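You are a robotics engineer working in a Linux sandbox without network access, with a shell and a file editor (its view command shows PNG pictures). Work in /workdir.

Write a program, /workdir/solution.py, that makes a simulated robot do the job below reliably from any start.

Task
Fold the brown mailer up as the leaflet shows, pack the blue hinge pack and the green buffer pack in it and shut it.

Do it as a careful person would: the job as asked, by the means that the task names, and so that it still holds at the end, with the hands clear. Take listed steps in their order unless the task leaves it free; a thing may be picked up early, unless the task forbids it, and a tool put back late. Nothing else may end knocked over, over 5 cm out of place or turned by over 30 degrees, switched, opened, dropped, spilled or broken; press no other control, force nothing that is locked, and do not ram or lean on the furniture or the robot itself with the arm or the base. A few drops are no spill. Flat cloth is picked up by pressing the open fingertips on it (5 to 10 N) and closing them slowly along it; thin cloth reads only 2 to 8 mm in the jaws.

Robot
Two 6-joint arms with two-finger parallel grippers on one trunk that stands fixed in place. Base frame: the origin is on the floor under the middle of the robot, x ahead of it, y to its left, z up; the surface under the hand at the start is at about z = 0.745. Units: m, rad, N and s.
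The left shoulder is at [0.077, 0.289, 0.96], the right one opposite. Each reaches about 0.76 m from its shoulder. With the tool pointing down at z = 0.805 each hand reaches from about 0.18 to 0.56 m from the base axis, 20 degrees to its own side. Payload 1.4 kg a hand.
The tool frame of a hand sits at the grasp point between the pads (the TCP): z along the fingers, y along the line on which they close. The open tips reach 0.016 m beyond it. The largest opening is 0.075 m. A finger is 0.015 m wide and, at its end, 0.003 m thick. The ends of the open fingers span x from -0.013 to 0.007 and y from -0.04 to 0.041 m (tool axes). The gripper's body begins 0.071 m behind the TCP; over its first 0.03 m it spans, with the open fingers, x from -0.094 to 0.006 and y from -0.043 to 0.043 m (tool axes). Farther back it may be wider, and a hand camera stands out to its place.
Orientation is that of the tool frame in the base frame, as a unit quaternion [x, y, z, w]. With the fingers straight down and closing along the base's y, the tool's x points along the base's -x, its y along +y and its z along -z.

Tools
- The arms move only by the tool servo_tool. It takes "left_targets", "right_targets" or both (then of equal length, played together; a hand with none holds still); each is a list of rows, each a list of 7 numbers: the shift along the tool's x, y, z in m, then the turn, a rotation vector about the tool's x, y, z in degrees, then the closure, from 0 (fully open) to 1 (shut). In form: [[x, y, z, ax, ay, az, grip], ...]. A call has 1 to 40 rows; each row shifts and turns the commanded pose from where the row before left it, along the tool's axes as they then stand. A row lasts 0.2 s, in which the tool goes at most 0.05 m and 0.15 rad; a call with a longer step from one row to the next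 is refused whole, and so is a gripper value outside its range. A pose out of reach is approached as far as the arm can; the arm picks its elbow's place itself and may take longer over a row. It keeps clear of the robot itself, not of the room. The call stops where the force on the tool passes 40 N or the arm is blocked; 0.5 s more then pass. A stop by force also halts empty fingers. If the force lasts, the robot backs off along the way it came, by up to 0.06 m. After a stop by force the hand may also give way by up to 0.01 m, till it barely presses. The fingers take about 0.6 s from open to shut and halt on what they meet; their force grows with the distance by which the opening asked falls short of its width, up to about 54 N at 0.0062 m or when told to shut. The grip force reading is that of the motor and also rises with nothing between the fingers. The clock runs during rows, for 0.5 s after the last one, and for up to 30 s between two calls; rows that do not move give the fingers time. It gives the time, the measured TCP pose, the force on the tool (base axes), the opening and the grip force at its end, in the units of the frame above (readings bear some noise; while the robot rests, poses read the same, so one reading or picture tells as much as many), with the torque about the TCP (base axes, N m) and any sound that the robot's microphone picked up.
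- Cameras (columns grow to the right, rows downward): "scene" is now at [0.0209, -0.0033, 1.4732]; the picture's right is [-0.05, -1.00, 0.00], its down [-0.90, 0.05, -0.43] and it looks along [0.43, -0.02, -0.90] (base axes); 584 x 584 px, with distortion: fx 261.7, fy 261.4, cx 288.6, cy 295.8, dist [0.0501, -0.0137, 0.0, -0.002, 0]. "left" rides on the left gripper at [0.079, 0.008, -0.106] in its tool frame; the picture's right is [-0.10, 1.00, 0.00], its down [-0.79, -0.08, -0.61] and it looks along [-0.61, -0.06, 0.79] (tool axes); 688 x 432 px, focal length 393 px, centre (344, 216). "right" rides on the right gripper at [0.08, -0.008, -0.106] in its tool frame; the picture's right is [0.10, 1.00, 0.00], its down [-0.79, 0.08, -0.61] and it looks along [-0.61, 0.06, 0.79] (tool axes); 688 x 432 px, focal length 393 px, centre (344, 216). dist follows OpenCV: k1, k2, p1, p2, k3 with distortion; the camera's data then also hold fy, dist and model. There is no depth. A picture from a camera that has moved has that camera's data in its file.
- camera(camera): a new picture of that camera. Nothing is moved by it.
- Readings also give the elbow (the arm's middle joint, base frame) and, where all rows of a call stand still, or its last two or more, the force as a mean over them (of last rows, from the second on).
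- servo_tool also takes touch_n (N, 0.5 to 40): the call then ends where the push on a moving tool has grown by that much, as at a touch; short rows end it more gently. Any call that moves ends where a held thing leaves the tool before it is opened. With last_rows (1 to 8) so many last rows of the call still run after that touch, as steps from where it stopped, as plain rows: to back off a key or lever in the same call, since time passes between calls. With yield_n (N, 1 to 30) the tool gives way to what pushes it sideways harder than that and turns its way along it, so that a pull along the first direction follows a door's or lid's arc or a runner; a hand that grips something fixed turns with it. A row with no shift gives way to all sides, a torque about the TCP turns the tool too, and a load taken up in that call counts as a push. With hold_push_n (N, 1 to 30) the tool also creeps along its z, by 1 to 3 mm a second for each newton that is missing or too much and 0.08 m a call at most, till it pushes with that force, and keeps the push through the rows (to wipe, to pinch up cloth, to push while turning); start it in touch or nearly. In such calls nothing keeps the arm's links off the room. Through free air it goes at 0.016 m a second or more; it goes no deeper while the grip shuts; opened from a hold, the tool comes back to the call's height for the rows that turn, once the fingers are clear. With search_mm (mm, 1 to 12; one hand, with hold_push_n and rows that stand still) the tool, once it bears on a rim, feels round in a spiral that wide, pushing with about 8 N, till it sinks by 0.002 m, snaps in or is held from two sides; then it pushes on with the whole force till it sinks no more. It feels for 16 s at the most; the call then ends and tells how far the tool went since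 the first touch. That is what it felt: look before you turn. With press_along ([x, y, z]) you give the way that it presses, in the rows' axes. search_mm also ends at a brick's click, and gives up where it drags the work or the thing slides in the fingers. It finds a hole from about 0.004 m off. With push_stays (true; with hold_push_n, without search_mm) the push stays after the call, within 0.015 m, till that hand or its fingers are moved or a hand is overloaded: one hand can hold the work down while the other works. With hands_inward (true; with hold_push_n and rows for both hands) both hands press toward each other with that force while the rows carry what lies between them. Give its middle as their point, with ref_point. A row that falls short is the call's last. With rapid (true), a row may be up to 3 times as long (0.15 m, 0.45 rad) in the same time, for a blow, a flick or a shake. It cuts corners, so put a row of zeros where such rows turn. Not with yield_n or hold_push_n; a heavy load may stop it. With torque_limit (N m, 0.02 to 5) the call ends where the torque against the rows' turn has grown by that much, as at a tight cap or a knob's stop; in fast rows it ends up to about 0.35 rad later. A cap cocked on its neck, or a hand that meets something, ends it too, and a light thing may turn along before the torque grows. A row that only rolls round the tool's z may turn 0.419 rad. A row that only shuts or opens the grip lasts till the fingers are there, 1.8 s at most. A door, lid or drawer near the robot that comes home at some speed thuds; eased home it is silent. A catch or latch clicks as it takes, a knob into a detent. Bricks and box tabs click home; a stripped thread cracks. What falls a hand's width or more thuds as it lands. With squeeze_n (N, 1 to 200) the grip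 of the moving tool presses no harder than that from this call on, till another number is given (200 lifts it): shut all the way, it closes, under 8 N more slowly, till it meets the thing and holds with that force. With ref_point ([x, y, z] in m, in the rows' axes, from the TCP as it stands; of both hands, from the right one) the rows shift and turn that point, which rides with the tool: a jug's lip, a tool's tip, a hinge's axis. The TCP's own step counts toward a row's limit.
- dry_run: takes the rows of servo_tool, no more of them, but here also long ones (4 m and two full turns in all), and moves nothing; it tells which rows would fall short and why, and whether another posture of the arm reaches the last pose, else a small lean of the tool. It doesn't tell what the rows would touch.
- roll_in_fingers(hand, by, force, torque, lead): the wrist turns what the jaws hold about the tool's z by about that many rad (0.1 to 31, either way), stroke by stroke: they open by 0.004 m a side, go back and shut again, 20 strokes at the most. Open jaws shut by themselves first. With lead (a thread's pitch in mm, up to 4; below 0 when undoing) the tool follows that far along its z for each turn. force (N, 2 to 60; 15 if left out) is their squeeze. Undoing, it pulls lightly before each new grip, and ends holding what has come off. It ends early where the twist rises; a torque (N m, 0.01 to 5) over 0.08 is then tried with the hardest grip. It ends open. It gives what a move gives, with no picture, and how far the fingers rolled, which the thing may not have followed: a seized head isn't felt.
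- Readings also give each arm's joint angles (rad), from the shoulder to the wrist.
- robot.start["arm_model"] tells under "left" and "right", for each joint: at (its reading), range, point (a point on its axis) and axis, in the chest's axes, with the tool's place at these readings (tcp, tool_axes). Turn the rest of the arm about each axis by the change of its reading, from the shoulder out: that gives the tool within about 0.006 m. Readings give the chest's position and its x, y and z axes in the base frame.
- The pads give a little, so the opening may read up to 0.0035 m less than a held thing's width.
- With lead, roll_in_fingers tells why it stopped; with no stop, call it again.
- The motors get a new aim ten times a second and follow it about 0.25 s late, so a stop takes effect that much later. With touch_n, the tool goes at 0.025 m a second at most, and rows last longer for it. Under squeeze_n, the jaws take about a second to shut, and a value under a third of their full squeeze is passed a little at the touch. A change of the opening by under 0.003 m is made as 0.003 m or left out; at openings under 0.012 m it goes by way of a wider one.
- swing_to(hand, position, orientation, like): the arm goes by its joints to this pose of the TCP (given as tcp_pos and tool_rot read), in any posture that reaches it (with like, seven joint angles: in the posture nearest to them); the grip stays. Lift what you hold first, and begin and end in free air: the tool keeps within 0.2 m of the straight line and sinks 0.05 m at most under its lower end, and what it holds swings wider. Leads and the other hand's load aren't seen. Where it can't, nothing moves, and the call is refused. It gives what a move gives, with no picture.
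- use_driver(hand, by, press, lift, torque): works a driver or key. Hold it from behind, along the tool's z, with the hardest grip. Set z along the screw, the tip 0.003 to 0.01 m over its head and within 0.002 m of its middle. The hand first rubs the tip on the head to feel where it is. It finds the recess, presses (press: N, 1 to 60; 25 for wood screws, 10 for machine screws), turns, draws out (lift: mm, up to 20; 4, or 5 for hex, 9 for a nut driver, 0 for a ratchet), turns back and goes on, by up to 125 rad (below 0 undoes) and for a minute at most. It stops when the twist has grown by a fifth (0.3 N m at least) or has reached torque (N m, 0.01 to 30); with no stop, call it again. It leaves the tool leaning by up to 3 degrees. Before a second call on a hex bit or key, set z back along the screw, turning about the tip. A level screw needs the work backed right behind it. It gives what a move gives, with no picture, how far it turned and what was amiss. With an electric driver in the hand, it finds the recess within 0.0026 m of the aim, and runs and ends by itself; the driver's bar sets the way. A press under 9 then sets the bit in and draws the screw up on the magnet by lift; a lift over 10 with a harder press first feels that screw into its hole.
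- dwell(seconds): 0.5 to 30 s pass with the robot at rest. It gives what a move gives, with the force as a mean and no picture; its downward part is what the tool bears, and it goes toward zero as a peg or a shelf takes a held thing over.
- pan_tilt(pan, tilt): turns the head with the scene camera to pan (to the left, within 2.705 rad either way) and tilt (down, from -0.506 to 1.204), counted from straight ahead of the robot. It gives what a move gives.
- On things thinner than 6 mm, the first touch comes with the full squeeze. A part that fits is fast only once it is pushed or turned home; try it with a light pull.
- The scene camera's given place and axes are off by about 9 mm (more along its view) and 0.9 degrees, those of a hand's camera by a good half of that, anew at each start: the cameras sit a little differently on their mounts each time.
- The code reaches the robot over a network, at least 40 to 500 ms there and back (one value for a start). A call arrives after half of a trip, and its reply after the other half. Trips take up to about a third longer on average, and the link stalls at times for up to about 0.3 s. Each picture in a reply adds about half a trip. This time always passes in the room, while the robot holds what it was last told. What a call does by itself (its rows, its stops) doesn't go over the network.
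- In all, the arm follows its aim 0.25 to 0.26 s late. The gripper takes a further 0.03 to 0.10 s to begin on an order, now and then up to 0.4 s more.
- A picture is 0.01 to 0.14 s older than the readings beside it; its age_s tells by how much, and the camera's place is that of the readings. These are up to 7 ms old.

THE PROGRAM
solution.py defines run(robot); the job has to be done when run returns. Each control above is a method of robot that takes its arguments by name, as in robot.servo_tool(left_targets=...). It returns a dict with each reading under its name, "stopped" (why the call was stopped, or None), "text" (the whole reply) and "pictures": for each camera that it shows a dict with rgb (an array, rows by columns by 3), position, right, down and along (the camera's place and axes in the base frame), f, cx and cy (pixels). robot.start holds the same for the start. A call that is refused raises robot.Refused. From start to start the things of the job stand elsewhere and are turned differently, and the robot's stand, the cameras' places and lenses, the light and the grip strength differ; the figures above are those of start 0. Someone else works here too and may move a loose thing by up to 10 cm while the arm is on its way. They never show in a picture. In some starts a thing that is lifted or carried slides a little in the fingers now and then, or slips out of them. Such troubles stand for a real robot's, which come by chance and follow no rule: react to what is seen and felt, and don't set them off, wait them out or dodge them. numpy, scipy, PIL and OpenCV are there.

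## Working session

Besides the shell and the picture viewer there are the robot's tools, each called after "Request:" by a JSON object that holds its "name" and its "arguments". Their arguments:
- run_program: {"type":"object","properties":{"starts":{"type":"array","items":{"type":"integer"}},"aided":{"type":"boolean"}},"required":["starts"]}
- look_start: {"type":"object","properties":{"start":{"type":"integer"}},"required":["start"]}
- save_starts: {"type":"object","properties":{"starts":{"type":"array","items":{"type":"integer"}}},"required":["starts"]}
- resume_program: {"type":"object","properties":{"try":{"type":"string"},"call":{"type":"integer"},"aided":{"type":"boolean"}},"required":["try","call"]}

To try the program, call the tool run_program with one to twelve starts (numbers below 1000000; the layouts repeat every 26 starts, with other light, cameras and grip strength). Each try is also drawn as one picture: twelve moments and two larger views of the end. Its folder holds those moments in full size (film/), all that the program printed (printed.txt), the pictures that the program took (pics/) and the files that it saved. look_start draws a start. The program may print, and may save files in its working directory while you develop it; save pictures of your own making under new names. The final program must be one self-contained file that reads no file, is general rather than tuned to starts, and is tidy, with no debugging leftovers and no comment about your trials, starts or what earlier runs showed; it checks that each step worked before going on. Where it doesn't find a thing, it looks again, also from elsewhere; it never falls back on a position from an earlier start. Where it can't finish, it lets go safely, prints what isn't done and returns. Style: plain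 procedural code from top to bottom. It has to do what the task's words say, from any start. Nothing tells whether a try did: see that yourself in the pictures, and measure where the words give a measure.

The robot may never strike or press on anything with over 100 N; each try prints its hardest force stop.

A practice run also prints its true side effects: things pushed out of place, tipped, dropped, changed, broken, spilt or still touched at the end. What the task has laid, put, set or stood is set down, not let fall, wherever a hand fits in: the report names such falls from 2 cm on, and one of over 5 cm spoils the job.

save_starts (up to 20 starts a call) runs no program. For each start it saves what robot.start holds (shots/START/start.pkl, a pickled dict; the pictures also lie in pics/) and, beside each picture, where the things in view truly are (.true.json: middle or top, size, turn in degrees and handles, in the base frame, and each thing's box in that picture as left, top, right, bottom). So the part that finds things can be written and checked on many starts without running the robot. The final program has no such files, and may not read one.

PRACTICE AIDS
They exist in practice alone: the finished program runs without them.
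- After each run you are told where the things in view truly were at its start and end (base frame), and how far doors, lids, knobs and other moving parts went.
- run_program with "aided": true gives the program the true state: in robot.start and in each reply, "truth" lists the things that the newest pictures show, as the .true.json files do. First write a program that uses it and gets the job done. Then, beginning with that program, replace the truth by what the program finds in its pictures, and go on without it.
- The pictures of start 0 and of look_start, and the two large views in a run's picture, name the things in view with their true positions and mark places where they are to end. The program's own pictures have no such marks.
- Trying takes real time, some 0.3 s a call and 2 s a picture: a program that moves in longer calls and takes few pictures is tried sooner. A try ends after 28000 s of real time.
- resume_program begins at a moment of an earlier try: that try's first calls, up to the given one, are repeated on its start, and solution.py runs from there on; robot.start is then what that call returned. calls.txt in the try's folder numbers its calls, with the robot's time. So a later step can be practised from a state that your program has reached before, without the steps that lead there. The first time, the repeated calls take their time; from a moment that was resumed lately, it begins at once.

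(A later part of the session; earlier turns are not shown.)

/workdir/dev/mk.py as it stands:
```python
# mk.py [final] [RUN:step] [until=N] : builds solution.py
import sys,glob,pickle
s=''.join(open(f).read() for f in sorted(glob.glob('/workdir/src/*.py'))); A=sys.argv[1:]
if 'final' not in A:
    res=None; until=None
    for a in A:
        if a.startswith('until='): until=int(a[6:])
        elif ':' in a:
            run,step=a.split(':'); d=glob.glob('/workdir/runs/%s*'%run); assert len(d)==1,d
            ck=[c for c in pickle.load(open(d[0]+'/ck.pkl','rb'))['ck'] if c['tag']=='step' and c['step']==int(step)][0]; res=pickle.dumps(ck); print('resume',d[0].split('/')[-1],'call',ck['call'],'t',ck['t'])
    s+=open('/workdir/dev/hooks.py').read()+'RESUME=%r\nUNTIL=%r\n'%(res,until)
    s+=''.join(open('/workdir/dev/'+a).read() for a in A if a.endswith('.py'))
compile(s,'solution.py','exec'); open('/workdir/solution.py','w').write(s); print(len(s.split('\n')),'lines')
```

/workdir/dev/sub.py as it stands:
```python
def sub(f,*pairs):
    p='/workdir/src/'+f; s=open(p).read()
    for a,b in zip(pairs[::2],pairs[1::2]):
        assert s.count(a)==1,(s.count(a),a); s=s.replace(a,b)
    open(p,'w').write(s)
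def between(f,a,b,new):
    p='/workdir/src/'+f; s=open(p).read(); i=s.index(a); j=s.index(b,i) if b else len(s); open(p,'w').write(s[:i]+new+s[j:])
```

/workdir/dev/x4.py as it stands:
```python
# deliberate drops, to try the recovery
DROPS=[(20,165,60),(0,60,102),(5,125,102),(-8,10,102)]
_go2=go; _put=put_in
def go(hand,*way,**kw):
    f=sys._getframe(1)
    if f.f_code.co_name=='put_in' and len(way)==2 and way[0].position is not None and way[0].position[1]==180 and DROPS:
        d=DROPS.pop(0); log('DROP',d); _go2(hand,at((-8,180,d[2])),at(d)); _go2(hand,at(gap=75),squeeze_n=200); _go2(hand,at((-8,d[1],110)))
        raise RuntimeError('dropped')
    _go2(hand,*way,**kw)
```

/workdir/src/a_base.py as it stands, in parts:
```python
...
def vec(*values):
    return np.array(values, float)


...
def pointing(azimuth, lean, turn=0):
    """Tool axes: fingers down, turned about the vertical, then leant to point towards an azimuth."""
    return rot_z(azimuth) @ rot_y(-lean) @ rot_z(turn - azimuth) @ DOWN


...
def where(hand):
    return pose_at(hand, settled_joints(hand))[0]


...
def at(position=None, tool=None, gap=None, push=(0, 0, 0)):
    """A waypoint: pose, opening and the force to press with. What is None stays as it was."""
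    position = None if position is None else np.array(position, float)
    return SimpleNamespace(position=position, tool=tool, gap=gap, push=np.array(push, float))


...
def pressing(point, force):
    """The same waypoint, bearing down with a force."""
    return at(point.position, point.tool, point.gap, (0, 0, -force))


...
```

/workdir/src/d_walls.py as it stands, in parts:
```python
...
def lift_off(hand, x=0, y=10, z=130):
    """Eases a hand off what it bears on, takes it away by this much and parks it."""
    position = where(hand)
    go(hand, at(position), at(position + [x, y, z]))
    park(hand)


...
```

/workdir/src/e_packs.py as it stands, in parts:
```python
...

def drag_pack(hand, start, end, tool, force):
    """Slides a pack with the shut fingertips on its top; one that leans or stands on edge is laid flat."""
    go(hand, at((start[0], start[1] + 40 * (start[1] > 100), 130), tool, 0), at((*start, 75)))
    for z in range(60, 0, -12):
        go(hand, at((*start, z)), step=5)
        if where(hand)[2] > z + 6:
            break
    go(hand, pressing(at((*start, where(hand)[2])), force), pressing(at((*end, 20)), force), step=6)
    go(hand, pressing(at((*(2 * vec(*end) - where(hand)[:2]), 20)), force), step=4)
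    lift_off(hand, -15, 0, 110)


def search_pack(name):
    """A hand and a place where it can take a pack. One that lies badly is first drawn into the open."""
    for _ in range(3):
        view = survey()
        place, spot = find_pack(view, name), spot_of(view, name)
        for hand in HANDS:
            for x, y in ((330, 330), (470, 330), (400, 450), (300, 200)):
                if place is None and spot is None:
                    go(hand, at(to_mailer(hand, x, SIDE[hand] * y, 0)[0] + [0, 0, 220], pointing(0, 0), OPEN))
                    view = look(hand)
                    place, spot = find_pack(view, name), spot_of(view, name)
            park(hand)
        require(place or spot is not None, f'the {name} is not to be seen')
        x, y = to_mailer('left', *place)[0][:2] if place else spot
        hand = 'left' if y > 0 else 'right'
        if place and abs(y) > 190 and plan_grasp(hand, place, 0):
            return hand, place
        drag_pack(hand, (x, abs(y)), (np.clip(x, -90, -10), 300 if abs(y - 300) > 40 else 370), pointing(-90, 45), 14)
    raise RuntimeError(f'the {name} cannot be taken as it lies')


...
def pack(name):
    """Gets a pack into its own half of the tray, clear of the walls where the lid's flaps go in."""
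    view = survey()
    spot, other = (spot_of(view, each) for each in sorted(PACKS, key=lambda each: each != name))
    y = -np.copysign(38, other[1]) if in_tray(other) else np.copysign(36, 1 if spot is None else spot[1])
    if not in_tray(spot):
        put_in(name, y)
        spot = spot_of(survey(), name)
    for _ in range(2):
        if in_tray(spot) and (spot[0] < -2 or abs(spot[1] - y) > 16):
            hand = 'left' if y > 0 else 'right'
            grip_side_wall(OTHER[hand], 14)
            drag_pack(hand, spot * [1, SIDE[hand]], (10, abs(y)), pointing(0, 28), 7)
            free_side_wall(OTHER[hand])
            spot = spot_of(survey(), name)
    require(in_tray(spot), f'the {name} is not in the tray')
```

```bash
cd /workdir; cut -c1-170 runs/068_start20/log.txt | grep -v "TRUE box" | head -120
```

```text
== STEP 8 pack blue hinge pack call 281 t=760
282 SURVEY pack:2 at 416 1 -0.4 moved 0 0 q=0.90 miss=0 extra=0 F=88 B=89 Lid=1 
282 SPOT blue  [ 56.1 320.7] true [ 59.7 326.6   9. ] -19 0
282 SPOT green [  86.3 -375.1] true [  91.7 -382.1    8. ] 4 0
283 SURVEY search_pack:3 at 416 1 -0.4 moved -0 0 q=0.92 miss=1 extra=0 F=88 B=89 Lid=1 
283 PACK blue hinge pack scene [479.6 324.7 160.7] true (array([478.5, 327.4, 753.5]), 160, 0)
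283 SPOT blue  [ 56.2 320.7] true [ 60.  326.5   9. ] -19 0
284 t=765 l look_closely:5 [ 30 335  85] e [-3  1  0] 0 F [-1  1  1] op 75  | box [0 1 0] -0 
285 PACK blue hinge pack left [477.7 329.8 -19.6] true (array([478.5, 327.4, 753.5]), 160, 0)
286 t=768 l take_pack:2 [ 57 330  37] e [-3  1  0] 0 F [-1 -1  1] op 75  | box [0 1 0] -0 
287 t=769 l take_pack:3 [ 55 330   6] e [-4  1 -1] 0 F [0 0 1] op 75  | box [0 1 0] -0 
288 t=771 l take_pack:4 [ 55 329   5] e [-4  0 -2] 0 F [-1  0  1] op 54  | box [0 1 0] -0 
289 PACK blue hinge pack left [477.7 328.5 -19.5] true (array([479.5, 327.4, 754.5]), 160, 0)
289 INJAWS [ 4.  -1.4] true [ 5.8 -2.4  5.1] 0
290 t=775 l put_in:15 [-16 232  30] e [-8  2 -5] 1 F [-2  1 -1] op 54  | box [0 1 0] -0 
291 PACK blue hinge pack left [408.  231.6  -3.3] true (array([407.2, 231.9, 778.5]), 179, 1)
291 INJAWS [ 5.7 -1.7] true [ 4.9 -1.4  4.3] 1
DROP (20, 165, 60)
292 t=777 l put_in:17 [ 13 169  55] e [-7  4 -5] 1 F [-2  2  0] op 54  | box [0 1 0] -0 
293 t=778 l put_in:17 [ 14 168  56] e [-6  3 -4] 1 F [0 1 0] op 75  | box [0 1 0] -0 
294 t=779 l put_in:17 [ -9 166 111] e [-1  1  1] 0 F [ 2  0 -1] op 75  | box [0 1 0] -0 
295 t=780 l let_go:7 [-11 167 112] e [-2  1  1] 0 F [ 1 -1  0] op 75  | box [0 1 0] -0 
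296 t=781 l let_go:8 [-11 167 112] e [-2  1  1] 0 F [1 0 0] op 75  | box [0 1 0] -0 
297 t=782 r let_go:7 [-125  409  184] e [0 3 0] 0 F [0 2 1] op 75  | box [0 1 0] -0 
298 t=783 r let_go:8 [-125  410  184] e [0 4 0] 0 F [ 0 -1  1] op 75  | box [0 1 0] -0 
299 t=785 l let_go:12 [-38 168 175] e [-1  1  1] 0 F [ 1 -1 -2] op 75  | box [0 1 0] -0 
300 t=786 l let_go:13 [-38 186 175] e [-2  0  1] 0 F [2 0 1] op 75  | box [0 1 0] -0 
305 SURVEY pack:2 at 417 2 -0.6 moved 0 0 q=0.90 miss=1 extra=2 F=88 B=89 Lid=1 
305 SPOT blue  [ 13.2 165.9] true [ 15.3 167.5   9. ] 0 0
305 SPOT green [  88.2 -375.5] true [  93.  -382.2    8. ] 4 0
306 SURVEY search_pack:3 at 417 2 -0.6 moved 0 -0 q=0.89 miss=1 extra=0 F=88 B=89 Lid=1 
306 PACK blue hinge pack scene [437.  170.1  -1.4] true (array([433.6, 169.1, 753.5]), 179, 0)
306 SPOT blue  [ 13.2 165.7] true [ 15.2 167.5   9. ] -0 0
307 t=797 l drag_pack:2 [ 18 168  74] e [-1  0 -1] 0 F [0 0 1] op 0  | box [0 0 0] -0 
308 t=799 l drag_pack:4 [ 17 168  60] e [-1  0  0] 0 F [0 0 0] op 0  | box [0 0 0] -0 
309 t=800 l drag_pack:4 [ 18 168  48] e [ 0 -1  0] 0 F [0 0 1] op 0  | box [0 0 0] -0 
310 t=801 l drag_pack:4 [ 18 168  36] e [-1 -1  0] 0 F [0 0 0] op 0  | box [0 0 0] -0 
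311 t=803 l drag_pack:4 [ 18 168  25] e [ 0 -1  1] 0 F [0 1 1] op 0  | box [0 0 0] -0 
312 t=804 l drag_pack:4 [ 17 165  20] e [-2 -3  8] 1 F [-1  1  2] op 0  | box [0 0 0] -0 
313 t=810 l drag_pack:7 [ -5 297  -2] e [  5  -3 -22] 4 F [ 0 -6  6] op 0  | box [0 0 0] -0 
314 t=811 l drag_pack:8 [ -6 301  -2] e [  9  -2 -22] 4 F [ 2 -4  6] op 0  | box [0 0 0] -0 
315 t=814 l lift_off:3 [-20 301 109] e [1 0 0] 0 F [ 0 -1 -1] op 0  | box [0 0 0] -0 
318 SURVEY search_pack:3 at 417 2 -0.6 moved -0 -0 q=0.89 miss=0 extra=5 F=88 B=89 Lid=1 
318 PACK blue hinge pack scene [436.8 170.   -1.8] true (array([433.6, 170.1, 753.5]), 179, 0)
318 SPOT blue  [ 12.7 166.6] true [ 15.2 168.6   9. ] 0 0
319 t=822 l drag_pack:2 [ 17 170  74] e [-1  1 -1] 0 F [0 1 0] op 0  | box [0 0 0] 0 
320 t=823 l drag_pack:4 [ 17 169  59] e [-1  1 -1] 0 F [0 0 0] op 0  | box [0 0 0] 0 
321 t=825 l drag_pack:4 [ 18 168  48] e [0 0 0] 0 F [0 0 0] op 0  | box [0 0 0] 0 
322 t=826 l drag_pack:4 [ 17 168  35] e [-1  0 -1] 0 F [0 0 0] op 0  | box [0 0 0] 0 
323 t=827 l drag_pack:4 [ 17 168  23] e [-1  0 -1] 0 F [0 1 1] op 0  | box [0 0 0] 0 
324 t=829 l drag_pack:4 [ 17 166  20] e [-2 -2  8] 1 F [-2  1  3] op 0  | box [0 0 0] 0 
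325 t=835 l drag_pack:7 [ -6 297  -2] e [  4  -3 -22] 3 F [-1 -6  7] op 0  | box [0 0 0] 0 
326 t=836 l drag_pack:8 [ -7 300  -2] e [  7  -3 -22] 4 F [ 1 -5  6] op 0  | box [0 0 0] 0 
327 t=839 l lift_off:3 [-21 299 108] e [ 1 -1  0] 0 F [-1 -1 -2] op 0  | box [0 0 0] 0 
330 SURVEY search_pack:3 at 417 2 -0.6 moved -0 0 q=0.92 miss=1 extra=0 F=88 B=89 Lid=1 
330 PACK blue hinge pack scene [436.7 171.1  -2.8] true (array([433.6, 171.1, 753.5]), 179, 0)
330 SPOT blue  [ 12.7 167.5] true [ 15.4 169.6   9. ] -0 0
331 t=847 l drag_pack:2 [ 18 170  74] e [ 0  0 -1] 0 F [0 0 0] op 0  | box [0 0 0] -0 
332 t=848 l drag_pack:4 [ 17 169  59] e [-1 -1 -1] 0 F [0 0 0] op 0  | box [0 0 0] -0 
333 t=850 l drag_pack:4 [ 17 169  47] e [-1 -1 -1] 0 F [0 1 1] op 0  | box [0 0 0] -0 
334 t=851 l drag_pack:4 [ 17 170  36] e [-2  0  0] 0 F [1 0 1] op 0  | box [0 0 0] -0 
335 t=852 l drag_pack:4 [ 17 170  24] e [-2  0  0] 0 F [-1  1  0] op 0  | box [0 0 0] -0 
336 t=854 l drag_pack:4 [ 17 166  20] e [-1 -3  8] 1 F [0 0 2] op 0  | box [0 0 0] -0 
337 t=860 l drag_pack:7 [ -5 298  -2] e [  5  -2 -22] 4 F [ 1 -5  7] op 0  | box [0 0 0] -0 
338 t=861 l drag_pack:8 [ -6 301  -2] e [  9  -1 -22] 5 F [ 4 -4  5] op 0  | box [0 0 0] -0 
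339 t=864 l lift_off:3 [-21 301 108] e [1 0 0] 0 F [ 0  0 -2] op 0  | box [0 0 0] -0 
342 t=868 l let_go:7 [-129  399  187] e [1 1 1] 0 F [-1  0 -1] op 75  | box [0 0 0] -0 
343 t=869 l let_go:8 [-129  399  187] e [1 1 1] 0 F [-1 -1  0] op 75  | box [0 0 0] -0 
344 t=870 r let_go:7 [-121  401  185] e [ 0 -1  0] 0 F [0 0 0] op 75  | box [0 0 0] -0 
345 t=871 r let_go:8 [-121  401  185] e [ 0 -1  0] 0 F [ 0  0 -1] op 75  | box [0 0 0] -0 
346 SURVEY pack:2 at 416 2 -0.6 moved -0 -0 q=0.91 miss=1 extra=0 F=88 B=89 Lid=1 
346 SPOT blue  [ 12.7 170.3] true [ 15.5 172.7   9. ] -0 0
346 SPOT green [  87.9 -375.3] true [  93.1 -382.1    8. ] 4 0
347 SURVEY search_pack:3 at 417 2 -0.5 moved 0 0 q=0.93 miss=0 extra=0 F=88 B=89 Lid=1 
347 PACK blue hinge pack scene [435.7 174.5 176.7] true (array([433.6, 174.1, 753.5]), 179, 0)
347 SPOT blue  [ 12.2 170.1] true [ 15.2 172.4   9. ] -0 0
348 t=876 l drag_pack:2 [ 17 174  75] e [0 1 0] 0 F [0 0 0] op 0  | box [0 0 0] -0 
349 t=877 l drag_pack:4 [ 17 174  59] e [ 0  1 -1] 0 F [0 0 0] op 0  | box [0 0 0] -0 
350 t=879 l drag_pack:4 [ 17 173  47] e [ 0  0 -1] 0 F [-1  0  1] op 0  | box [0 0 0] -0 
351 t=880 l drag_pack:4 [ 16 173  34] e [-1  0 -2] 0 F [0 0 1] op 0  | box [0 0 0] -0 
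352 t=881 l drag_pack:4 [ 15 173  24] e [-2  0  0] 0 F [-1  0  1] op 0  | box [0 0 0] -0 
353 t=883 l drag_pack:4 [ 16 170  19] e [-1 -3  7] 1 F [-1 -1  2] op 0  | box [0 0 0] -0 
354 t=889 l drag_pack:7 [ -5 297  -3] e [  5  -3 -23] 4 F [ 0 -6  6] op 0  | box [0 0 0] -0 
355 t=890 l drag_pack:8 [ -6 301  -2] e [  9  -2 -22] 5 F [ 3 -4  5] op 0  | box [0 0 0] -0 
356 t=893 l lift_off:3 [-21 301 110] e [0 0 1] 0 F [-1  0  0] op 0  | box [0 0 0] -0 
359 SURVEY search_pack:3 at 417 2 -0.6 moved -0 0 q=0.91 miss=0 extra=0 F=88 B=89 Lid=1 
359 PACK blue hinge pack scene [435.6 173.2 178.1] true (array([433.6, 173.1, 753.5]), 179, 0)
359 SPOT blue  [ 12.  169.3] true [ 15.1 171.4   9. ] -0 0
360 t=901 l drag_pack:2 [ 16 172  74] e [-1  1 -1] 0 F [0 1 1] op 0  | box [0 0 0] -0 
361 t=902 l drag_pack:4 [ 16 171  59] e [-1  0 -1] 0 F [1 1 0] op 0  | box [0 0 0] -0 
362 t=903 l drag_pack:4 [ 16 171  47] e [-1  0 -1] 0 F [0 0 0] op 0  | box [0 0 0] -0 
363 t=905 l drag_pack:4 [ 15 171  35] e [-2  0 -1] 0 F [-2  0  1] op 0  | box [0 0 0] -0 
364 t=906 l drag_pack:4 [ 15 171  24] e [-2  0  0] 0 F [0 0 0] op 0  | box [0 0 0] -0 
365 t=907 l drag_pack:4 [ 15 168  20] e [-2 -3  8] 1 F [-1  0  4] op 0  | box [0 0 0] -0 
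366 t=913 l drag_pack:7 [ -6 297  -2] e [  4  -3 -22] 3 F [ 0 -5  6] op 0  | box [0 0 0] -0 
367 t=914 l drag_pack:8 [ -7 302  -2] e [  7  -1 -22] 4 F [ 2 -3  5] op 0  | box [0 0 0] -0 
368 t=917 l lift_off:3 [-22 302 109] e [0 0 1] 0 F [ 0 -2 -2] op 0  | box [0 0 0] -0 
371 SURVEY search_pack:3 at 416 2 -0.6 moved -0 -0 q=0.91 miss=1 extra=2 F=88 B=89 Lid=1 
371 PACK blue hinge pack scene [436.1 174.5 177.1] true (array([432.6, 174.1, 753.5]), 179, 0)
371 SPOT blue  [ 12.7 170.7] true [ 14.5 172.7   9. ] -0 0
372 t=925 l drag_pack:2 [ 17 173  75] e [-1  0  0] 0 F [-1  1  1] op 0  | box [0 0 0] -0 
373 t=927 l drag_pack:4 [ 17 173  60] e [-1  0  0] 0 F [1 0 0] op 0  | box [0 0 0] -0 
374 t=928 l drag_pack:4 [ 17 173  47] e [-1 -1 -1] 0 F [-1  0  1] op 0  | box [0 0 0] -0 
375 t=929 l drag_pack:4 [ 17 173  35] e [-1  0 -1] 0 F [-2  0  1] op 0  | box [0 0 0] -0 
376 t=931 l drag_pack:4 [ 17 173  24] e [-1 -1  0] 0 F [0 1 1] op 0  | box [0 0 0] -0 
377 t=932 l drag_pack:4 [ 17 170  20] e [-1 -3  8] 1 F [0 0 1] op 0  | box [0 0 0] -0 
378 t=938 l drag_pack:7 [ -5 297  -3] e [  5  -3 -23] 4 F [-1 -6  5] op 0  | box [0 0 0] -0 
379 t=939 l drag_pack:8 [ -6 301  -1] e [ 10  -1 -21] 4 F [ 3 -4  5] op 0  | box [0 0 0] -0 
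380 t=942 l lift_off:3 [-21 301 110] e [0 0 1] 0 F [ 0  0 -1] op 0  | box [0 0 0] -0 
383 t=947 l let_go:7 [-131  397  190] e [-1  0  3] 0 F [0 0 0] op 75  | box [0 0 0] -0 
384 t=948 l let_go:8 [-130  397  190] e [0 0 3] 0 F [ 0  0 -1] op 75  | box [0 0 0] -0 
385 t=948 r let_go:7 [-119  399  185] e [ 1 -1  0] 0 F [-2  0  0] op 75  | box [0 0 0] -0 
386 t=950 r let_go:8 [-119  399  185] e [ 1 -1  0] 0 F [-1  0  0] op 75  | box [0 0 0] -0 
389 SURVEY pack:2 at 417 2 -0.6 moved 0 0 q=0.89 miss=1 extra=0 F=88 B=89 Lid=1 
389 SPOT blue  [ 11.5 171.5] true [ 13.9 173.5   9. ] -0 0
389 SPOT green [  87.4 -375.5] true [  92.6 -382.3    8. ] 4 0
390 SURVEY search_pack:3 at 416 1 -0.4 moved -1 -0 q=0.90 miss=1 extra=0 F=88 B=89 Lid=1 
390 PACK blue hinge pack scene [435.5 175.5  -1.9] true (array([432.6, 175.1, 753.5]), 179, 0)
390 SPOT blue  [ 12.7 172. ] true [ 15.  173.8   9. ] -0 0
391 t=956 l drag_pack:2 [ 19 175  75] e [1 1 0] 0 F [0 0 1] op 0  | box [1 1 0] -0 
```

```bash
cd /workdir; python3 - <<'E'
import sys; sys.path.insert(0,'dev')
from sub import *
between('e_packs.py',"def drag_pack(","def search_pack(",'''def drag_pack(hand, start, end):
    """Slides a pack with the shut fingertips on its top; one that leans or stands on edge is laid flat."""
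    go(hand, at((min(start[0], -8), start[1], 130), pointing(0, 28), 0), at((*start, 75)))
    for z in range(60, 0, -12):
        go(hand, at((*start, z)), step=5)
        if where(hand)[2] > z + 6:
            break
    go(hand, pressing(at((*start, where(hand)[2])), 6), pressing(at((*end, 20)), 6), step=6)
    go(hand, pressing(at((*(2 * vec(*end) - where(hand)[:2]), 20)), 6), step=4)
    lift_off(hand, -15, 0, 110)


''')
sub('e_packs.py',"(x, abs(y)), (np.clip(x, -90, -10), 300 if abs(y - 300) > 40 else 370), pointing(-90, 45), 14)","(x, abs(y)), (np.clip(x, -50, -10), 300 if abs(abs(y) - 300) > 40 else 370))",
"(10, abs(y)), pointing(0, 28), 7)","(10, abs(y)))")
E
python3 dev/mk.py 063_start20:8 until=10 x4.py
```

```text
resume 063_start20 call 281 t 759.7
1648 lines
```

Request:
{"name": "resume_program", "arguments": {"try": "063_start20", "call": 281, "aided": true}}

```text
start 20: the program ran to its end; ended at 1121 s after 199 calls; force stops 1, the hardest at 40 N; side effects: spare hinge pack was dropped, not set down; spare buffer pack was dropped, not set down; blue hinge pack was let fall 8 cm into its place; green buffer pack was let fall 9 cm into its place; picture: runs/069_start20/film.png
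truly, at the start (base frame, m): brown mailer middle [0.425, -0.025, 0.746], turned -90.0 degrees; blue hinge pack middle [0.471, 0.326, 0.755], turned -110.0 degrees; brown mailer inside top [0.429, -0.025, 0.748], turned -90.0 degrees; green buffer pack middle [0.493, -0.383, 0.754], turned -87.0 degrees; brown mailer right front ear middle [0.326, -0.16, 0.746], turned to -0.0 degrees (shut 90.0, open 0.0); brown mailer front wall middle [0.325, -0.025, 0.746], turned to 0.0 degrees (shut 90.0, open 0.0); brown mailer right outer wall middle [0.425, -0.167, 0.746], turned to 0.0 degrees (shut 90.0, open 0.0); brown mailer right wall top middle [0.425, -0.205, 0.746], turned to 0.0 degrees (shut 90.0, open 0.0); brown mailer right inner wall middle [0.425, -0.242, 0.746], turned to 0.0 degrees (shut 90.0, open 0.0); brown mailer right back ear middle [0.524, -0.16, 0.746], turned to 0.0 degrees (shut 90.0, open 0.0); brown mailer left front ear middle [0.326, 0.11, 0.746], turned to -0.0 degrees (shut 90.0, open 0.0); brown mailer back wall middle [0.526, -0.025, 0.746], turned to -0.0 degrees (shut 90.0, open 0.0); brown mailer left outer wall middle [0.425, 0.117, 0.746], turned to 0.0 degrees (shut 90.0, open 0.0); brown mailer left wall top middle [0.425, 0.155, 0.746], turned to 0.0 degrees (shut 90.0, open 0.0); brown mailer right lid wing middle [0.626, -0.148, 0.746], turned to 0.0 degrees (shut 90.0, open 0.0); brown mailer left back ear middle [0.524, 0.11, 0.746], turned to 0.0 degrees (shut 90.0, open 0.0)
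truly, at the end (base frame, m): brown mailer middle [0.413, -0.001, 0.746], turned -90.0 degrees; blue hinge pack middle [0.409, 0.061, 0.758], turned -90.0 degrees; brown mailer inside top [0.417, -0.001, 0.748], turned -90.0 degrees; green buffer pack middle [0.405, -0.013, 0.757], turned 90.0 degrees; brown mailer left wall top middle [0.413, 0.104, 0.815], turned to 85.4 degrees (shut 90.0, open 0.0); brown mailer left lid wing middle [0.482, 0.121, 0.881], turned to -0.6 degrees (shut 90.0, open 0.0); brown mailer right wall top middle [0.412, -0.107, 0.815], turned to 89.1 degrees (shut 90.0, open 0.0); brown mailer right lid wing middle [0.482, -0.124, 0.881], turned to -1.5 degrees (shut 90.0, open 0.0); brown mailer left outer wall middle [0.413, 0.107, 0.781], turned to 89.6 degrees (shut 90.0, open 0.0); brown mailer right outer wall middle [0.412, -0.11, 0.781], turned to 89.6 degrees (shut 90.0, open 0.0); brown mailer left inner wall middle [0.413, 0.1, 0.782], turned to 94.0 degrees (shut 90.0, open 0.0); brown mailer right inner wall middle [0.412, -0.103, 0.781], turned to 90.3 degrees (shut 90.0, open 0.0); brown mailer front wall middle [0.346, -0.001, 0.78], turned to 89.5 degrees (shut 90.0, open 0.0); brown mailer tuck flap middle [0.484, -0.001, 0.975], turned to 0.0 degrees (shut 90.0, open 0.0)
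truly, parts that move: brown mailer right front ear turns from 90 (shut) to 0 (open) degrees: -0 at the start, -0 to -0 on the way, -0 at the end; brown mailer front wall turns from 90 (shut) to 0 (open) degrees: 0 at the start, 0 to 89.5 on the way, 89.5 at the end; brown mailer right outer wall turns from 90 (shut) to 0 (open) degrees: 0 at the start, 0 to 89.9 on the way, 89.6 at the end; brown mailer right wall top turns from 90 (shut) to 0 (open) degrees: 0 at the start, 0 to 90.3 on the way, 89.1 at the end; brown mailer right inner wall turns from 90 (shut) to 0 (open) degrees: 0 at the start, 0 to 90.7 on the way, 90.3 at the end; brown mailer right back ear turns from 90 (shut) to 0 (open) degrees: 0 at the start, 0 to 0 on the way, 0 at the end; brown mailer left front ear turns from 90 (shut) to 0 (open) degrees: -0 at the start, -0 to 89.6 on the way, 89.6 at the end; brown mailer back wall turns from 90 (shut) to 0 (open) degrees: -0 at the start, -0 to 89.4 on the way, 89.4 at the end
```

```bash
cd /workdir; cut -c1-150 runs/069_start20/log.txt | grep -v "TRUE box\|let_go\|SURVEY\|green.*382" | head -130
```

```text
== STEP 8 pack blue hinge pack call 281 t=760
282 SPOT blue  [ 56.1 320.7] true [ 59.7 326.6   9. ] -19 0
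283 PACK blue hinge pack scene [479.6 324.7 160.7] true (array([478.5, 327.4, 753.5]), 160, 0)
283 SPOT blue  [ 56.1 320.7] true [ 59.9 326.5   9. ] -19 0
284 t=764 l look_closely:5 [ 30 335  84] e [-2  1 -1] 0 F [-1  1  1] op 75  | box [0 1 0] -0 
285 PACK blue hinge pack left [478.1 329.6 160.3] true (array([478.5, 327.4, 753.5]), 160, 0)
286 t=767 l take_pack:2 [ 57 330  37] e [-3  1  0] 0 F [ 0 -1  1] op 75  | box [0 1 0] -0 
287 t=769 l take_pack:3 [ 56 329   5] e [-4  1 -2] 0 F [0 0 1] op 75  | box [0 1 0] -0 
288 t=771 l take_pack:4 [ 55 329   4] e [-4  0 -3] 0 F [ 0 -1  2] op 54  | box [0 1 0] -0 
289 PACK blue hinge pack left [476.9 328.8 -19.3] true (array([478.5, 327.4, 754.5]), 160, 0)
289 INJAWS [ 3.2 -0.9] true [ 4.8 -2.3  6. ] 0
290 t=775 l put_in:15 [-15 232  30] e [-7  2 -5] 1 F [ 0  0 -1] op 54  | box [0 1 0] -0 
291 PACK blue hinge pack left [408.7 231.6 176.4] true (array([407.2, 231.9, 779.5]), 179, 2)
291 INJAWS [ 5.5 -2.3] true [ 4.  -1.9  4.5] 2
DROP (20, 165, 60)
292 t=777 l put_in:17 [ 13 168  55] e [-7  3 -5] 1 F [-2  2 -2] op 54  | box [0 1 0] -0 
293 t=778 l put_in:17 [ 13 168  55] e [-7  3 -5] 1 F [-1  1 -1] op 75  | box [0 1 0] -0 
294 t=779 l put_in:17 [ -8 166 111] e [0 1 1] 0 F [ 2 -1 -1] op 75  | box [0 1 0] -0 
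305 SPOT blue  [ 13.3 165.4] true [ 15.8 166.6   9. ] -0 0
306 PACK blue hinge pack scene [436.3 169.5  -2.2] true (array([433.6, 168.1, 753.5]), 179, 0)
306 SPOT blue  [ 13.7 165.6] true [ 16.2 166.6   9. ] -0 0
307 t=797 l drag_pack:2 [ 18 168  74] e [-1  0 -1] 0 F [-3  0  1] op 0  | box [0 0 0] -0 
308 t=798 l drag_pack:4 [ 17 169  58] e [-1  1 -2] 0 F [ 0 -1  0] op 0  | box [2 1 0] -1 
309 t=800 l drag_pack:4 [ 18 169  46] e [-1  1 -2] 0 F [0 0 1] op 0  | box [2 1 0] -1 
310 t=801 l drag_pack:4 [ 17 169  35] e [-2  1 -1] 0 F [-1  0  1] op 0  | box [2 1 0] -1 
311 t=802 l drag_pack:4 [ 18 169  23] e [ 0  1 -1] 0 F [0 0 1] op 0  | box [2 1 0] -1 
312 t=804 l drag_pack:4 [ 19 169  22] e [ 0  1 10] 0 F [-4  1 10] op 0  | box [2 1 0] -1 
313 t=810 l drag_pack:7 [ -8 289  22] e [  2 -11   2] 3 F [ 1 -3  4] op 0  | box [2 1 0] -1 
314 t=811 l drag_pack:8 [-10 298  22] e [  2 -13   2] 3 F [ 1 -3  4] op 0  | box [2 1 0] -1 
315 t=813 l lift_off:3 [-24 299 134] e [1 1 2] 0 F [-1  1 -1] op 0  | box [2 1 0] -1 
318 PACK blue hinge pack scene [410.9 288.2 175.7] true (array([408.8, 290. , 753.5]), 175, 0)
318 SPOT blue  [-20.2 281.5] true [-17.6 287.1   9. ] -3 0
319 t=820 l look_closely:5 [-46 288  85] e [-1  2  0] 0 F [-1  0  1] op 75  | box [0 1 0] -0 
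320 PACK blue hinge pack left [409.  293.1  -4.4] true (array([408.8, 290. , 753.5]), 175, 0)
321 t=823 l take_pack:2 [-19 290  36] e [-1  0 -1] 0 F [ 0 -1  0] op 75  | box [0 1 0] -0 
322 t=824 l take_pack:3 [-19 290   6] e [-2  0 -1] 0 F [0 0 1] op 75  | box [0 1 0] -0 
323 t=826 l take_pack:4 [-19 290   6] e [-2 -1 -1] 0 F [0 0 1] op 54  | box [0 1 0] -0 
324 PACK blue hinge pack left [408.2 292.2 175.3] true (array([409.8, 291. , 754.5]), 175, 0)
324 INJAWS [ 1.  -0.2] true [ 2.6 -1.5  4.3] 0
325 t=829 l put_in:15 [-14 231  30] e [-6  1 -5] 1 F [-2  1 -2] op 54  | box [0 1 0] -0 
326 PACK blue hinge pack left [411.9 231.2 174.9] true (array([412.2, 232. , 778.5]), 178, 1)
326 INJAWS [ 1.2 -2.1] true [ 1.5 -1.4  3.7] 1
DROP (0, 60, 102)
327 t=832 l put_in:17 [-5 63 97] e [-5  3 -5] 1 F [-2  2 -2] op 54  | box [0 1 0] -0 
  ! 328  ['heard: thud']
328 t=833 l put_in:17 [-3 61 98] e [-3  1 -4] 1 F [-1  1  0] op 75  | box [0 1 0] -0 
329 t=834 l put_in:17 [ -9  62 110] e [-1  2  0] 0 F [ 1 -1  0] op 75  | box [0 1 0] -0 
338 SPOT blue  [ 3.4 62.6] true [-4.  62.5 12. ] -0 0
338 SPOT green [  92.2 -374.7] true [  97.5 -381.2    8. ] 5 0
339 t=850 r grip_side_wall:2 [-16 106  43] e [-2  1 -2] 0 F [-1  0  1] op 30  | box [0 1 0] -0 
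340 t=852 r grip_side_wall:3 [-16 105  43] e [-2  0 -2] 0 F [1 0 0] op 9  | box [0 0 1] -0 
341 t=854 r grip_side_wall:4 [-17 107  42] e [-3  2 -3] 1 F [ 1  0 16] op 9  | box [0 0 0] -0 
342 t=858 l drag_pack:2 [ 3 63 75] e [0 0 0] 0 F [0 0 1] op 0  | box [0 0 0] -0 
343 t=860 l drag_pack:4 [ 3 63 59] e [-1  0 -1] 0 F [0 0 0] op 0  | box [0 0 0] -0 
344 t=861 l drag_pack:4 [ 2 63 47] e [-2  1 -1] 0 F [0 0 0] op 0  | box [0 0 0] -0 
345 t=862 l drag_pack:4 [ 1 64 35] e [-2  1 -1] 0 F [-1 -1  0] op 0  | box [0 0 0] -0 
346 t=864 l drag_pack:4 [ 3 63 27] e [-1  0  3] 0 F [0 0 3] op 0  | box [0 0 0] -0 
347 t=865 l drag_pack:4 [ 2 63 26] e [-1  1 14] 0 F [-4  2 10] op 0  | box [0 0 0] -0 
348 t=868 l drag_pack:7 [ 2 61 25] e [-8 25  5] 6 F [-4  5 14] op 0  | box [0 0 0] -0 
  ! 349  ['left hand out of reach, approached as far as the arm can: row 7 (row 7: the arm would meet the other arm; short by 0.004 m and 0.0 rad)']
350 t=871 l drag_pack:8 [ 3 62 28] e [1 3 2] 1 F [0 0 2] op 0 SHORT 50 | box [0 0 0] -0 
351 t=873 l lift_off:3 [-11  61 139] e [1 0 1] 0 F [-1  0 -2] op 0  | box [0 0 0] -0 
354 t=880 r free_side_wall:1 [-15 105  44] e [ 2 -1  2] 0 F [ 0  0 -1] op 9  | box [0 0 1] -0 
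355 t=881 r free_side_wall:2 [-13 103  46] e [ 4 -3  4] 1 F [ 1  1 -1] op 30  | box [0 0 0] -0 
356 t=883 r lift_off:3 [-33 103 148] e [0 0 2] 0 F [ 0 -2 -1] op 30  | box [0 0 0] -0 
359 SPOT blue  [ 3.7 61.6] true [-3.4 62.4 12. ] -0 0
360 t=892 r grip_side_wall:2 [-15 105  43] e [-1  1 -2] 0 F [0 0 1] op 30  | box [1 0 0] -0 
361 t=894 r grip_side_wall:3 [-15 105  43] e [-1  1 -2] 0 F [ 1 -1  1] op 9  | box [ 1 -1  1] -0 
362 t=895 r grip_side_wall:4 [-17 107  41] e [-3  2 -4] 1 F [ 0 -1 14] op 9  | box [ 1 -1  0] -0 
363 t=900 l drag_pack:2 [ 3 63 75] e [-1  2  0] 0 F [0 0 1] op 0  | box [ 1 -1  0] -0 
364 t=902 l drag_pack:4 [ 3 63 59] e [-1  1 -1] 1 F [-1  0  1] op 0  | box [ 1 -1  0] -0 
365 t=903 l drag_pack:4 [ 3 63 47] e [-1  1 -1] 1 F [-2  1  2] op 0  | box [ 1 -1  0] -0 
366 t=904 l drag_pack:4 [ 3 63 36] e [0 2 0] 0 F [ 0 -2  0] op 0  | box [ 1 -1  0] -0 
367 t=905 l drag_pack:4 [ 2 63 26] e [-1  1  2] 1 F [0 0 4] op 0  | box [ 1 -1  0] -0 
368 t=907 l drag_pack:4 [ 3 63 26] e [-1  1 14] 0 F [-3  1  9] op 0  | box [ 1 -1  0] -0 
369 t=909 l drag_pack:7 [ 3 61 26] e [-7 25  6] 6 F [-2  6 13] op 0  | box [ 1 -1  0] -0 
  ! 370  ['left hand out of reach, approached as far as the arm can: row 7 (row 7: the arm would meet the other arm; short by 0.004 m and 0.0 rad)']
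371 t=912 l drag_pack:8 [ 3 61 27] e [1 2 2] 1 F [-2  2  2] op 0 SHORT 50 | box [ 1 -1  0] -0 
372 t=914 l lift_off:3 [-11  61 140] e [1 0 2] 0 F [ 0  1 -2] op 0  | box [ 1 -1  0] -0 
375 t=921 r free_side_wall:1 [-15 105  44] e [ 2 -1  2] 0 F [ 0  0 -2] op 9  | box [ 1 -1  1] -0 
376 t=922 r free_side_wall:2 [-14 103  44] e [ 4 -2  3] 1 F [0 1 0] op 30  | box [ 1 -1  0] -0 
377 t=924 r lift_off:3 [-33 103 146] e [0 0 2] 1 F [ 0 -1 -1] op 30  | box [ 1 -1  0] -0 
380 SPOT blue  [ 4.  61.9] true [-3.2 62.  12. ] -0 0
   PLACED [-3.2 62.  12. ] -0.11084756632025172 0
== STEP 9 pack green buffer pack call 380 t=929
381 SPOT green [  92.8 -373.1] true [  98.  -379.9    8. ] 5 0
381 SPOT blue  [ 3.6 61.8] true [-3.4 61.8 12. ] -0 0
382 PACK green buffer pack scene [ 506.9 -380.7    2.9] true (array([ 505.4, -381.4,  752.5]), 3, 0)
382 SPOT green [  92.1 -373.3] true [  97.4 -379.8    8. ] 5 0
383 t=935 r look_closely:5 [ 69 382  85] e [0 1 0] 0 F [-1  1  1] op 75  | box [1 0 0] -0 
384 PACK green buffer pack right [ 504.3 -383.7    3.6] true (array([ 505.4, -381.4,  752.5]), 3, 0)
385 t=939 r take_pack:2 [ 96 382  37] e [0 0 0] 0 F [0 0 1] op 75  | box [1 0 0] -0 
386 t=940 r take_pack:3 [ 95 382   6] e [-1  0 -1] 0 F [0 0 1] op 75  | box [1 0 0] -0 
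387 t=943 r take_pack:4 [ 95 382   5] e [-2  0 -2] 0 F [-1  0  2] op 49  | box [1 0 0] -0 
388 INJAWS [-1.7  1.2] true [ 2.8 -1.5  3.7] 0
389 t=947 r put_in:15 [-10 230  34] e [-2  0 -1] 0 F [-1 -1  0] op 49  | box [1 0 0] -0 
390 PACK green buffer pack right [ 403.2 -229.5   -3.2] true (array([ 403.3, -228.1,  780.5]), 178, 0)
390 INJAWS [1.1 0.6] true [ 1.1 -0.8  2.3] 0
DROP (5, 125, 102)
391 t=950 r put_in:17 [  3 126 101] e [-2  1 -1] 0 F [-2 -2  0] op 49  | box [1 0 0] -0 
392 t=951 r put_in:17 [  5 124 101] e [ 0 -1 -1] 0 F [-2 -2  0] op 75  | box [1 0 0] -0 
393 t=952 r put_in:17 [ -8 124 112] e [ 0 -1  2] 0 F [2 0 0] op 75  | box [1 0 0] -0 
402 SPOT green [  18.5 -159.5] true [   3.5 -125.5  101. ] -0 1
402 SPOT blue  [ 4.  62.2] true [-3.2 62.4 12. ] -0 0
403 PACK green buffer pack scene [ 438.1 -161.     6.6] true (array([ 418.6, -125. ,  845.5]), 178, 1)
403 SPOT green [  18.7 -160. ] true [   3.7 -126.1  101. ] -0 1
404 t=968 r drag_pack:2 [ 26 162  78] e [2 0 3] 0 F [-2 -1  1] op 0  | box [1 0 0] -0 
405 t=970 r drag_pack:4 [ 38 158  72] e [14 -4 12] 3 F [0 0 3] op 0  | box [1 0 0] -0 
406 t=976 r drag_pack:7 [-34 301   5] e [-24   1 -15] 5 F [0 0 0] op 0  | box [1 0 0] -0 
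407 t=978 r drag_pack:8 [ -9 301   4] e [-23   2 -16] 5 F [-2  0  0] op 0  | box [1 0 0] -0 
408 t=981 r lift_off:3 [-23 301 116] e [0 1 3] 0 F [ 0  1 -2] op 0  | box [1 0 0] -0 
411 PACK green buffer pack scene [ 438.7 -160.9    7.3] true (array([ 418.6, -125. ,  845.5]), 178, 1)
411 SPOT green [  16.9 -159.7] true [   2.  -125.6  101. ] -1 1
412 t=989 r drag_pack:2 [ 20 161  73] e [-2  0 -2] 1 F [-1  0  0] op 0  | box [0 0 0] -1 
413 t=990 r drag_pack:4 [ 21 162  59] e [-2  1 -1] 0 F [-1  0  0] op 0  | box [0 0 0] -1 
414 t=991 r drag_pack:4 [ 21 162  46] e [-2  1 -2] 0 F [0 1 0] op 0  | box [0 0 0] -1 
415 t=993 r drag_pack:4 [ 22 162  35] e [-1  1 -1] 0 F [-1  0  1] op 0  | box [0 0 0] -1 
416 t=994 r drag_pack:4 [ 22 161  23] e [-1  0 -1] 0 F [0 1 0] op 0  | box [0 0 0] -1 
417 t=995 r drag_pack:4 [ 23 161  20] e [0 0 8] 0 F [-3 -1  9] op 0  | box [2 0 0] 1 Lid=-2 rW=-2
418 t=1001 r drag_pack:7 [-12 292  20] e [-2 -8  0] 2 F [1 2 3] op 0  | box [2 0 0] 1 
419 t=1003 r drag_pack:8 [-12 294  19] e [ -5 -14  -1] 3 F [-2  3  8] op 0  | box [2 0 0] 1 
420 t=1005 r lift_off:3 [-27 293 132] e [ 0 -1  2] 0 F [0 0 0] op 0  | box [2 0 0] 1 
423 PACK green buffer pack scene [ 402.1 -289.7  185.4] true (array([ 400.7, -290.1,  752.5]), 6, 180)
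423 SPOT green [ -24.6 -285.8] true [ -21.3 -290.3    8. ] 186 180
424 t=1012 r look_closely:5 [-50 291  84] e [ 0 -1 -1] 0 F [0 0 1] op 75  | box [0 1 0] 0 
425 PACK green buffer pack right [ 400.8 -292.1    6.7] true (array([ 400.7, -290.1,  752.5]), 6, 180)
426 t=1014 r take_pack:2 [-23 292  35] e [-2  0 -2] 0 F [0 0 1] op 75  | box [0 1 0] 0 
427 t=1016 r take_pack:3 [-24 293   5] e [-3  0 -2] 0 F [0 1 2] op 75  | box [0 1 0] 0 
428 t=1019 r take_pack:4 [-24 293   5] e [-3  1 -2] 1 F [1 1 1] op 49  | box [0 1 0] 0 
429 PACK green buffer pack right [ 398.4 -292.8    6.5] true (array([ 400.8, -292.1,  753.5]), 7, 180)
```

```bash
cd /workdir; cut -c1-150 runs/069_start20/log.txt | grep -v "TRUE box\|let_go\|SURVEY\|green.*382" | tail -n +131; ls runs/063_start13; grep -l "dropped" runs/*/*.txt | head
```

```text
429 INJAWS [0.7 0.1] true [ 3.1 -0.5  4.5] 180
430 t=1021 r put_in:15 [ -9 229  33] e [-1 -1 -2] 0 F [-2 -1  1] op 49  | box [0 1 0] 0 
431 PACK green buffer pack right [ 417.1 -229.    -0.2] true (array([ 415.3, -229. ,  780.5]), 0, 180)
431 INJAWS [4.2 0. ] true [2.4 0.  3.2] 180
DROP (-8, 10, 102)
432 t=1025 r put_in:17 [ -9  10 100] e [-1  0 -2] 0 F [-2 -2  0] op 49  | box [0 1 0] 0 
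  ! 433  ['heard: thud']
433 t=1026 r put_in:17 [ -9  10 100] e [-1  0 -2] 0 F [0 0 0] op 75  | box [0 1 0] 0 
434 t=1027 r put_in:17 [ -8  10 110] e [0 0 0] 0 F [ 0  1 -3] op 75  | box [0 1 0] 0 
443 SPOT green [ -6.7 -11.5] true [ -6.7 -11.3  11. ] 180 180
443 SPOT blue  [ 3.8 61. ] true [-2.9 61.7 12. ] 0 0
444 t=1044 l grip_side_wall:2 [-16 104  44] e [-2  0 -1] 1 F [1 0 0] op 30  | box [0 1 0] 0 
445 t=1046 l grip_side_wall:3 [-15 105  44] e [-1  0 -1] 0 F [1 0 2] op 9  | box [1 0 0] 0 
446 t=1047 l grip_side_wall:4 [-19 106  42] e [-5  1 -3] 1 F [ 1  1 14] op 9  | box [1 0 0] 0 
  ! 447  ['the right forearm leant on something, up to 8 N']
447 t=1052 r drag_pack:2 [10 -1 98] e [ 17 -13  23] 5 F [ 1 -1  2] op 0  | box [1 0 1] 0 
  ! 448  ['right hand out of reach, approached as far as the arm can: row 3 (row 3: the arm would meet the other arm; short by 0.003 m and 0.0 rad)', 
  ! 449  ['the right forearm leant on something, up to 7 N']
449 t=1055 r drag_pack:4 [18 -4 97] e [2 0 2] 0 F [-1 -1 -2] op 0 SHORT 44 | box [1 0 1] 0 
  ! 450  ['the right forearm leant on something, up to 7 N']
450 t=1059 r drag_pack:7 [-16  51   6] e [-26  13 -14] 6 F [-4 -1 10] op 0  | box [1 0 0] 0 
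451 t=1062 r drag_pack:8 [-14  49   5] e [-50  24 -15] 12 F [-10  -4  14] op 0  | box [1 0 0] 0 
452 t=1064 r lift_off:3 [-29  49 117] e [0 0 2] 0 F [ 0  1 -1] op 0  | box [1 0 0] 0 
455 t=1071 l free_side_wall:1 [-16 105  45] e [3 0 3] 0 F [ 1 -1 -1] op 9  | box [1 0 1] 0 
456 t=1072 l free_side_wall:2 [-16 104  44] e [ 2 -1  2] 0 F [ 1  0 -1] op 30  | box [1 0 0] 0 
457 t=1074 l lift_off:3 [-36 103 146] e [ 0 -1  2] 0 F [ 0  1 -2] op 30  | box [1 0 0] 0 
460 SPOT green [ -6.8 -11.3] true [ -7.4 -11.9  11. ] 180 180
461 t=1084 l grip_side_wall:2 [-15 104  44] e [-1  0 -1] 0 F [0 0 1] op 30  | box [1 0 0] -0 
462 t=1085 l grip_side_wall:3 [-15 105  44] e [-1  0 -1] 0 F [ 0 -1  1] op 9  | box [ 1 -1  0] -0 
463 t=1087 l grip_side_wall:4 [-18 105  41] e [-4  1 -4] 1 F [ 1  0 15] op 9  | box [ 1 -1  0] -0 
  ! 464 stopped in row 22 (left hand): the force on the tool passed its limit at 40 N (the readings are from after the stop) (forearm on the other arm
  ! REFUSED 465 swing_to it found no way there; nothing moved
  ! 468  ['the right forearm leant on something, up to 9 N']
468 t=1096 r drag_pack:2 [ 8  2 94] e [14 -9 19] 4 F [1 0 3] op 0  | box [2 0 1] -0 
  ! 469  ['the right forearm leant on something, up to 10 N']
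469 t=1097 r drag_pack:4 [16 -2 88] e [ 22 -13  28] 7 F [ 0 -1  2] op 0  | box [2 0 1] -0 
  ! 470  ['the right forearm leant on something, up to 13 N']
470 t=1101 r drag_pack:7 [-12  47   6] e [-22   9 -14] 5 F [-2  0  4] op 0  | box [2 0 1] -0 
471 t=1104 r drag_pack:8 [-10  46   5] e [-43  17 -15] 10 F [-7 -4  9] op 0  | box [2 0 0] -0 
472 t=1106 r lift_off:3 [-26  45 117] e [ 0 -1  2] 0 F [ 1  1 -1] op 0  | box [2 0 1] -0 
475 t=1113 l free_side_wall:1 [-15 105  44] e [4 0 3] 0 F [2 1 0] op 9  | box [2 0 1] -0 
476 t=1114 l free_side_wall:2 [-16 103  44] e [ 3 -2  3] 0 F [1 0 0] op 30  | box [2 0 0] -0 
477 t=1116 l lift_off:3 [-37 103 145] e [-1  0  1] 1 F [ 0  1 -1] op 30  | box [2 0 0] -0 
480 SPOT green [ -6.5 -11.7] true [ -7.  -11.5  11. ] 180 180
   PLACED [ -7.  -11.5  11. ] 180.00685285858248 180
== END t=1121 box [1 1 0] 0 B=89 F=90 Lid=-1 lI=94 lO=90 lT=85 lW=-1 lbe=90 lfe=90 rI=90 rO=90 rT=89 rW=-2 rbe=90 rfe=90
calls.txt
ck.pkl
film
film.png
log.txt
pics
printed.txt
solution.py
runs/066_start20/printed.txt
```

```bash
cd /workdir; grep -i "thud\|leaves\|left the\|slid\|FAILED.*pack" runs/05[5-9]*/log.txt runs/06[0-3]*/log.txt | cut -c1-220; grep -h "INJAWS\|PLACED" runs/063*/log.txt | head -5; cat runs/063_start13/calls.txt | sed -n 285,310p
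```

```text
runs/059_start10/log.txt:  ! 181 stopped in row 12 (left hand): the held thing left the tool; the commanded pose is now the measured one []
runs/059_start14/log.txt:  ! 333 stopped in row 6 (right hand): the held thing left the tool; the commanded pose is now the measured one []
runs/059_start14/log.txt:335 FAILED the green buffer pack is not in the jaws
runs/059_start3/log.txt:  ! 179 stopped in row 1 (right hand): the held thing left the tool; the commanded pose is now the measured one []
runs/059_start3/log.txt:  ! 183 stopped in row 12 (right hand): the held thing left the tool; the commanded pose is now the measured one []
runs/059_start4/log.txt:  ! 320 stopped in row 6 (right hand): the held thing left the tool; the commanded pose is now the measured one []
runs/059_start4/log.txt:322 FAILED the green buffer pack is not in the jaws
runs/059_start4/log.txt:  ! 344 stopped in row 9 (right hand): the held thing left the tool; the commanded pose is now the measured one []
runs/059_start4/log.txt:346 FAILED the green buffer pack is not in the jaws
runs/059_start8/log.txt:  ! 188 stopped in row 12 (left hand): the held thing left the tool; the commanded pose is now the measured one []
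runs/059_start8/log.txt:  ! 333 stopped in row 9 (right hand): the held thing left the tool; the commanded pose is now the measured one ['heard: thud']
runs/059_start8/log.txt:335 FAILED the green buffer pack is not in the jaws
runs/063_start13/log.txt:  ! 330 stopped in row 20 (left hand): the held thing left the tool; the commanded pose is now the measured one ['heard: thud']
runs/063_start13/log.txt:332 FAILED the blue hinge pack is not in the jaws
runs/063_start13/log.txt:350 FAILED the blue hinge pack is not where it was
runs/063_start13/log.txt:368 FAILED the blue hinge pack is not where it was
runs/063_start15/log.txt:  ! 188 stopped in row 13 (left hand): the held thing left the tool; the commanded pose is now the measured one []
runs/063_start15/log.txt:304 FAILED the blue hinge pack is not in the jaws
runs/063_start19/log.txt:  ! 252 stopped in row 4 (left hand): the held thing left the tool; the commanded pose is now the measured one []
runs/063_start20/log.txt:323 FAILED the green buffer pack is not in the tray
runs/063_start20/log.txt:339 FAILED the green buffer pack is not where it was
runs/063_start22/log.txt:  ! 410 stopped in row 5 (right hand): the held thing left the tool; the commanded pose is now the measured one []
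runs/063_start24/log.txt:  ! 134 stopped in row 21 (right hand): the held thing left the tool; the commanded pose is now the measured one []
   PLACED [  5.3 178.3   9. ] 2.343797682851595 0
   PLACED [11.1 36.3 12. ] 179.06569695634266 0
   PLACED [  7.8 -39.8  11. ] 0.1428741896448853 0
   PLACED [ 5.9 37.  12. ] -0.24726430631673324 0
   PLACED [  8.8 -38.3  11. ] -0.12747862996583365 0
285 822.3 s servo_tool
286 823.7 s servo_tool
287 825.8 s servo_tool
288 828.7 s servo_tool
289 830.4 s servo_tool
290 831.7 s servo_tool
291 833.7 s servo_tool
292 838.6 s servo_tool
293 839.7 s servo_tool
294 840.8 s servo_tool
295 841.1 s camera
296 847.0 s servo_tool
297 849.7 s servo_tool
298 852.6 s dwell
299 855.4 s servo_tool
300 860.2 s servo_tool
301 861.2 s servo_tool
302 861.6 s camera
303 863.1 s servo_tool
304 864.2 s servo_tool
305 864.5 s camera
306 870.7 s servo_tool
307 872.0 s servo_tool
308 873.1 s servo_tool
309 876.0 s servo_tool
310 877.0 s servo_tool
```

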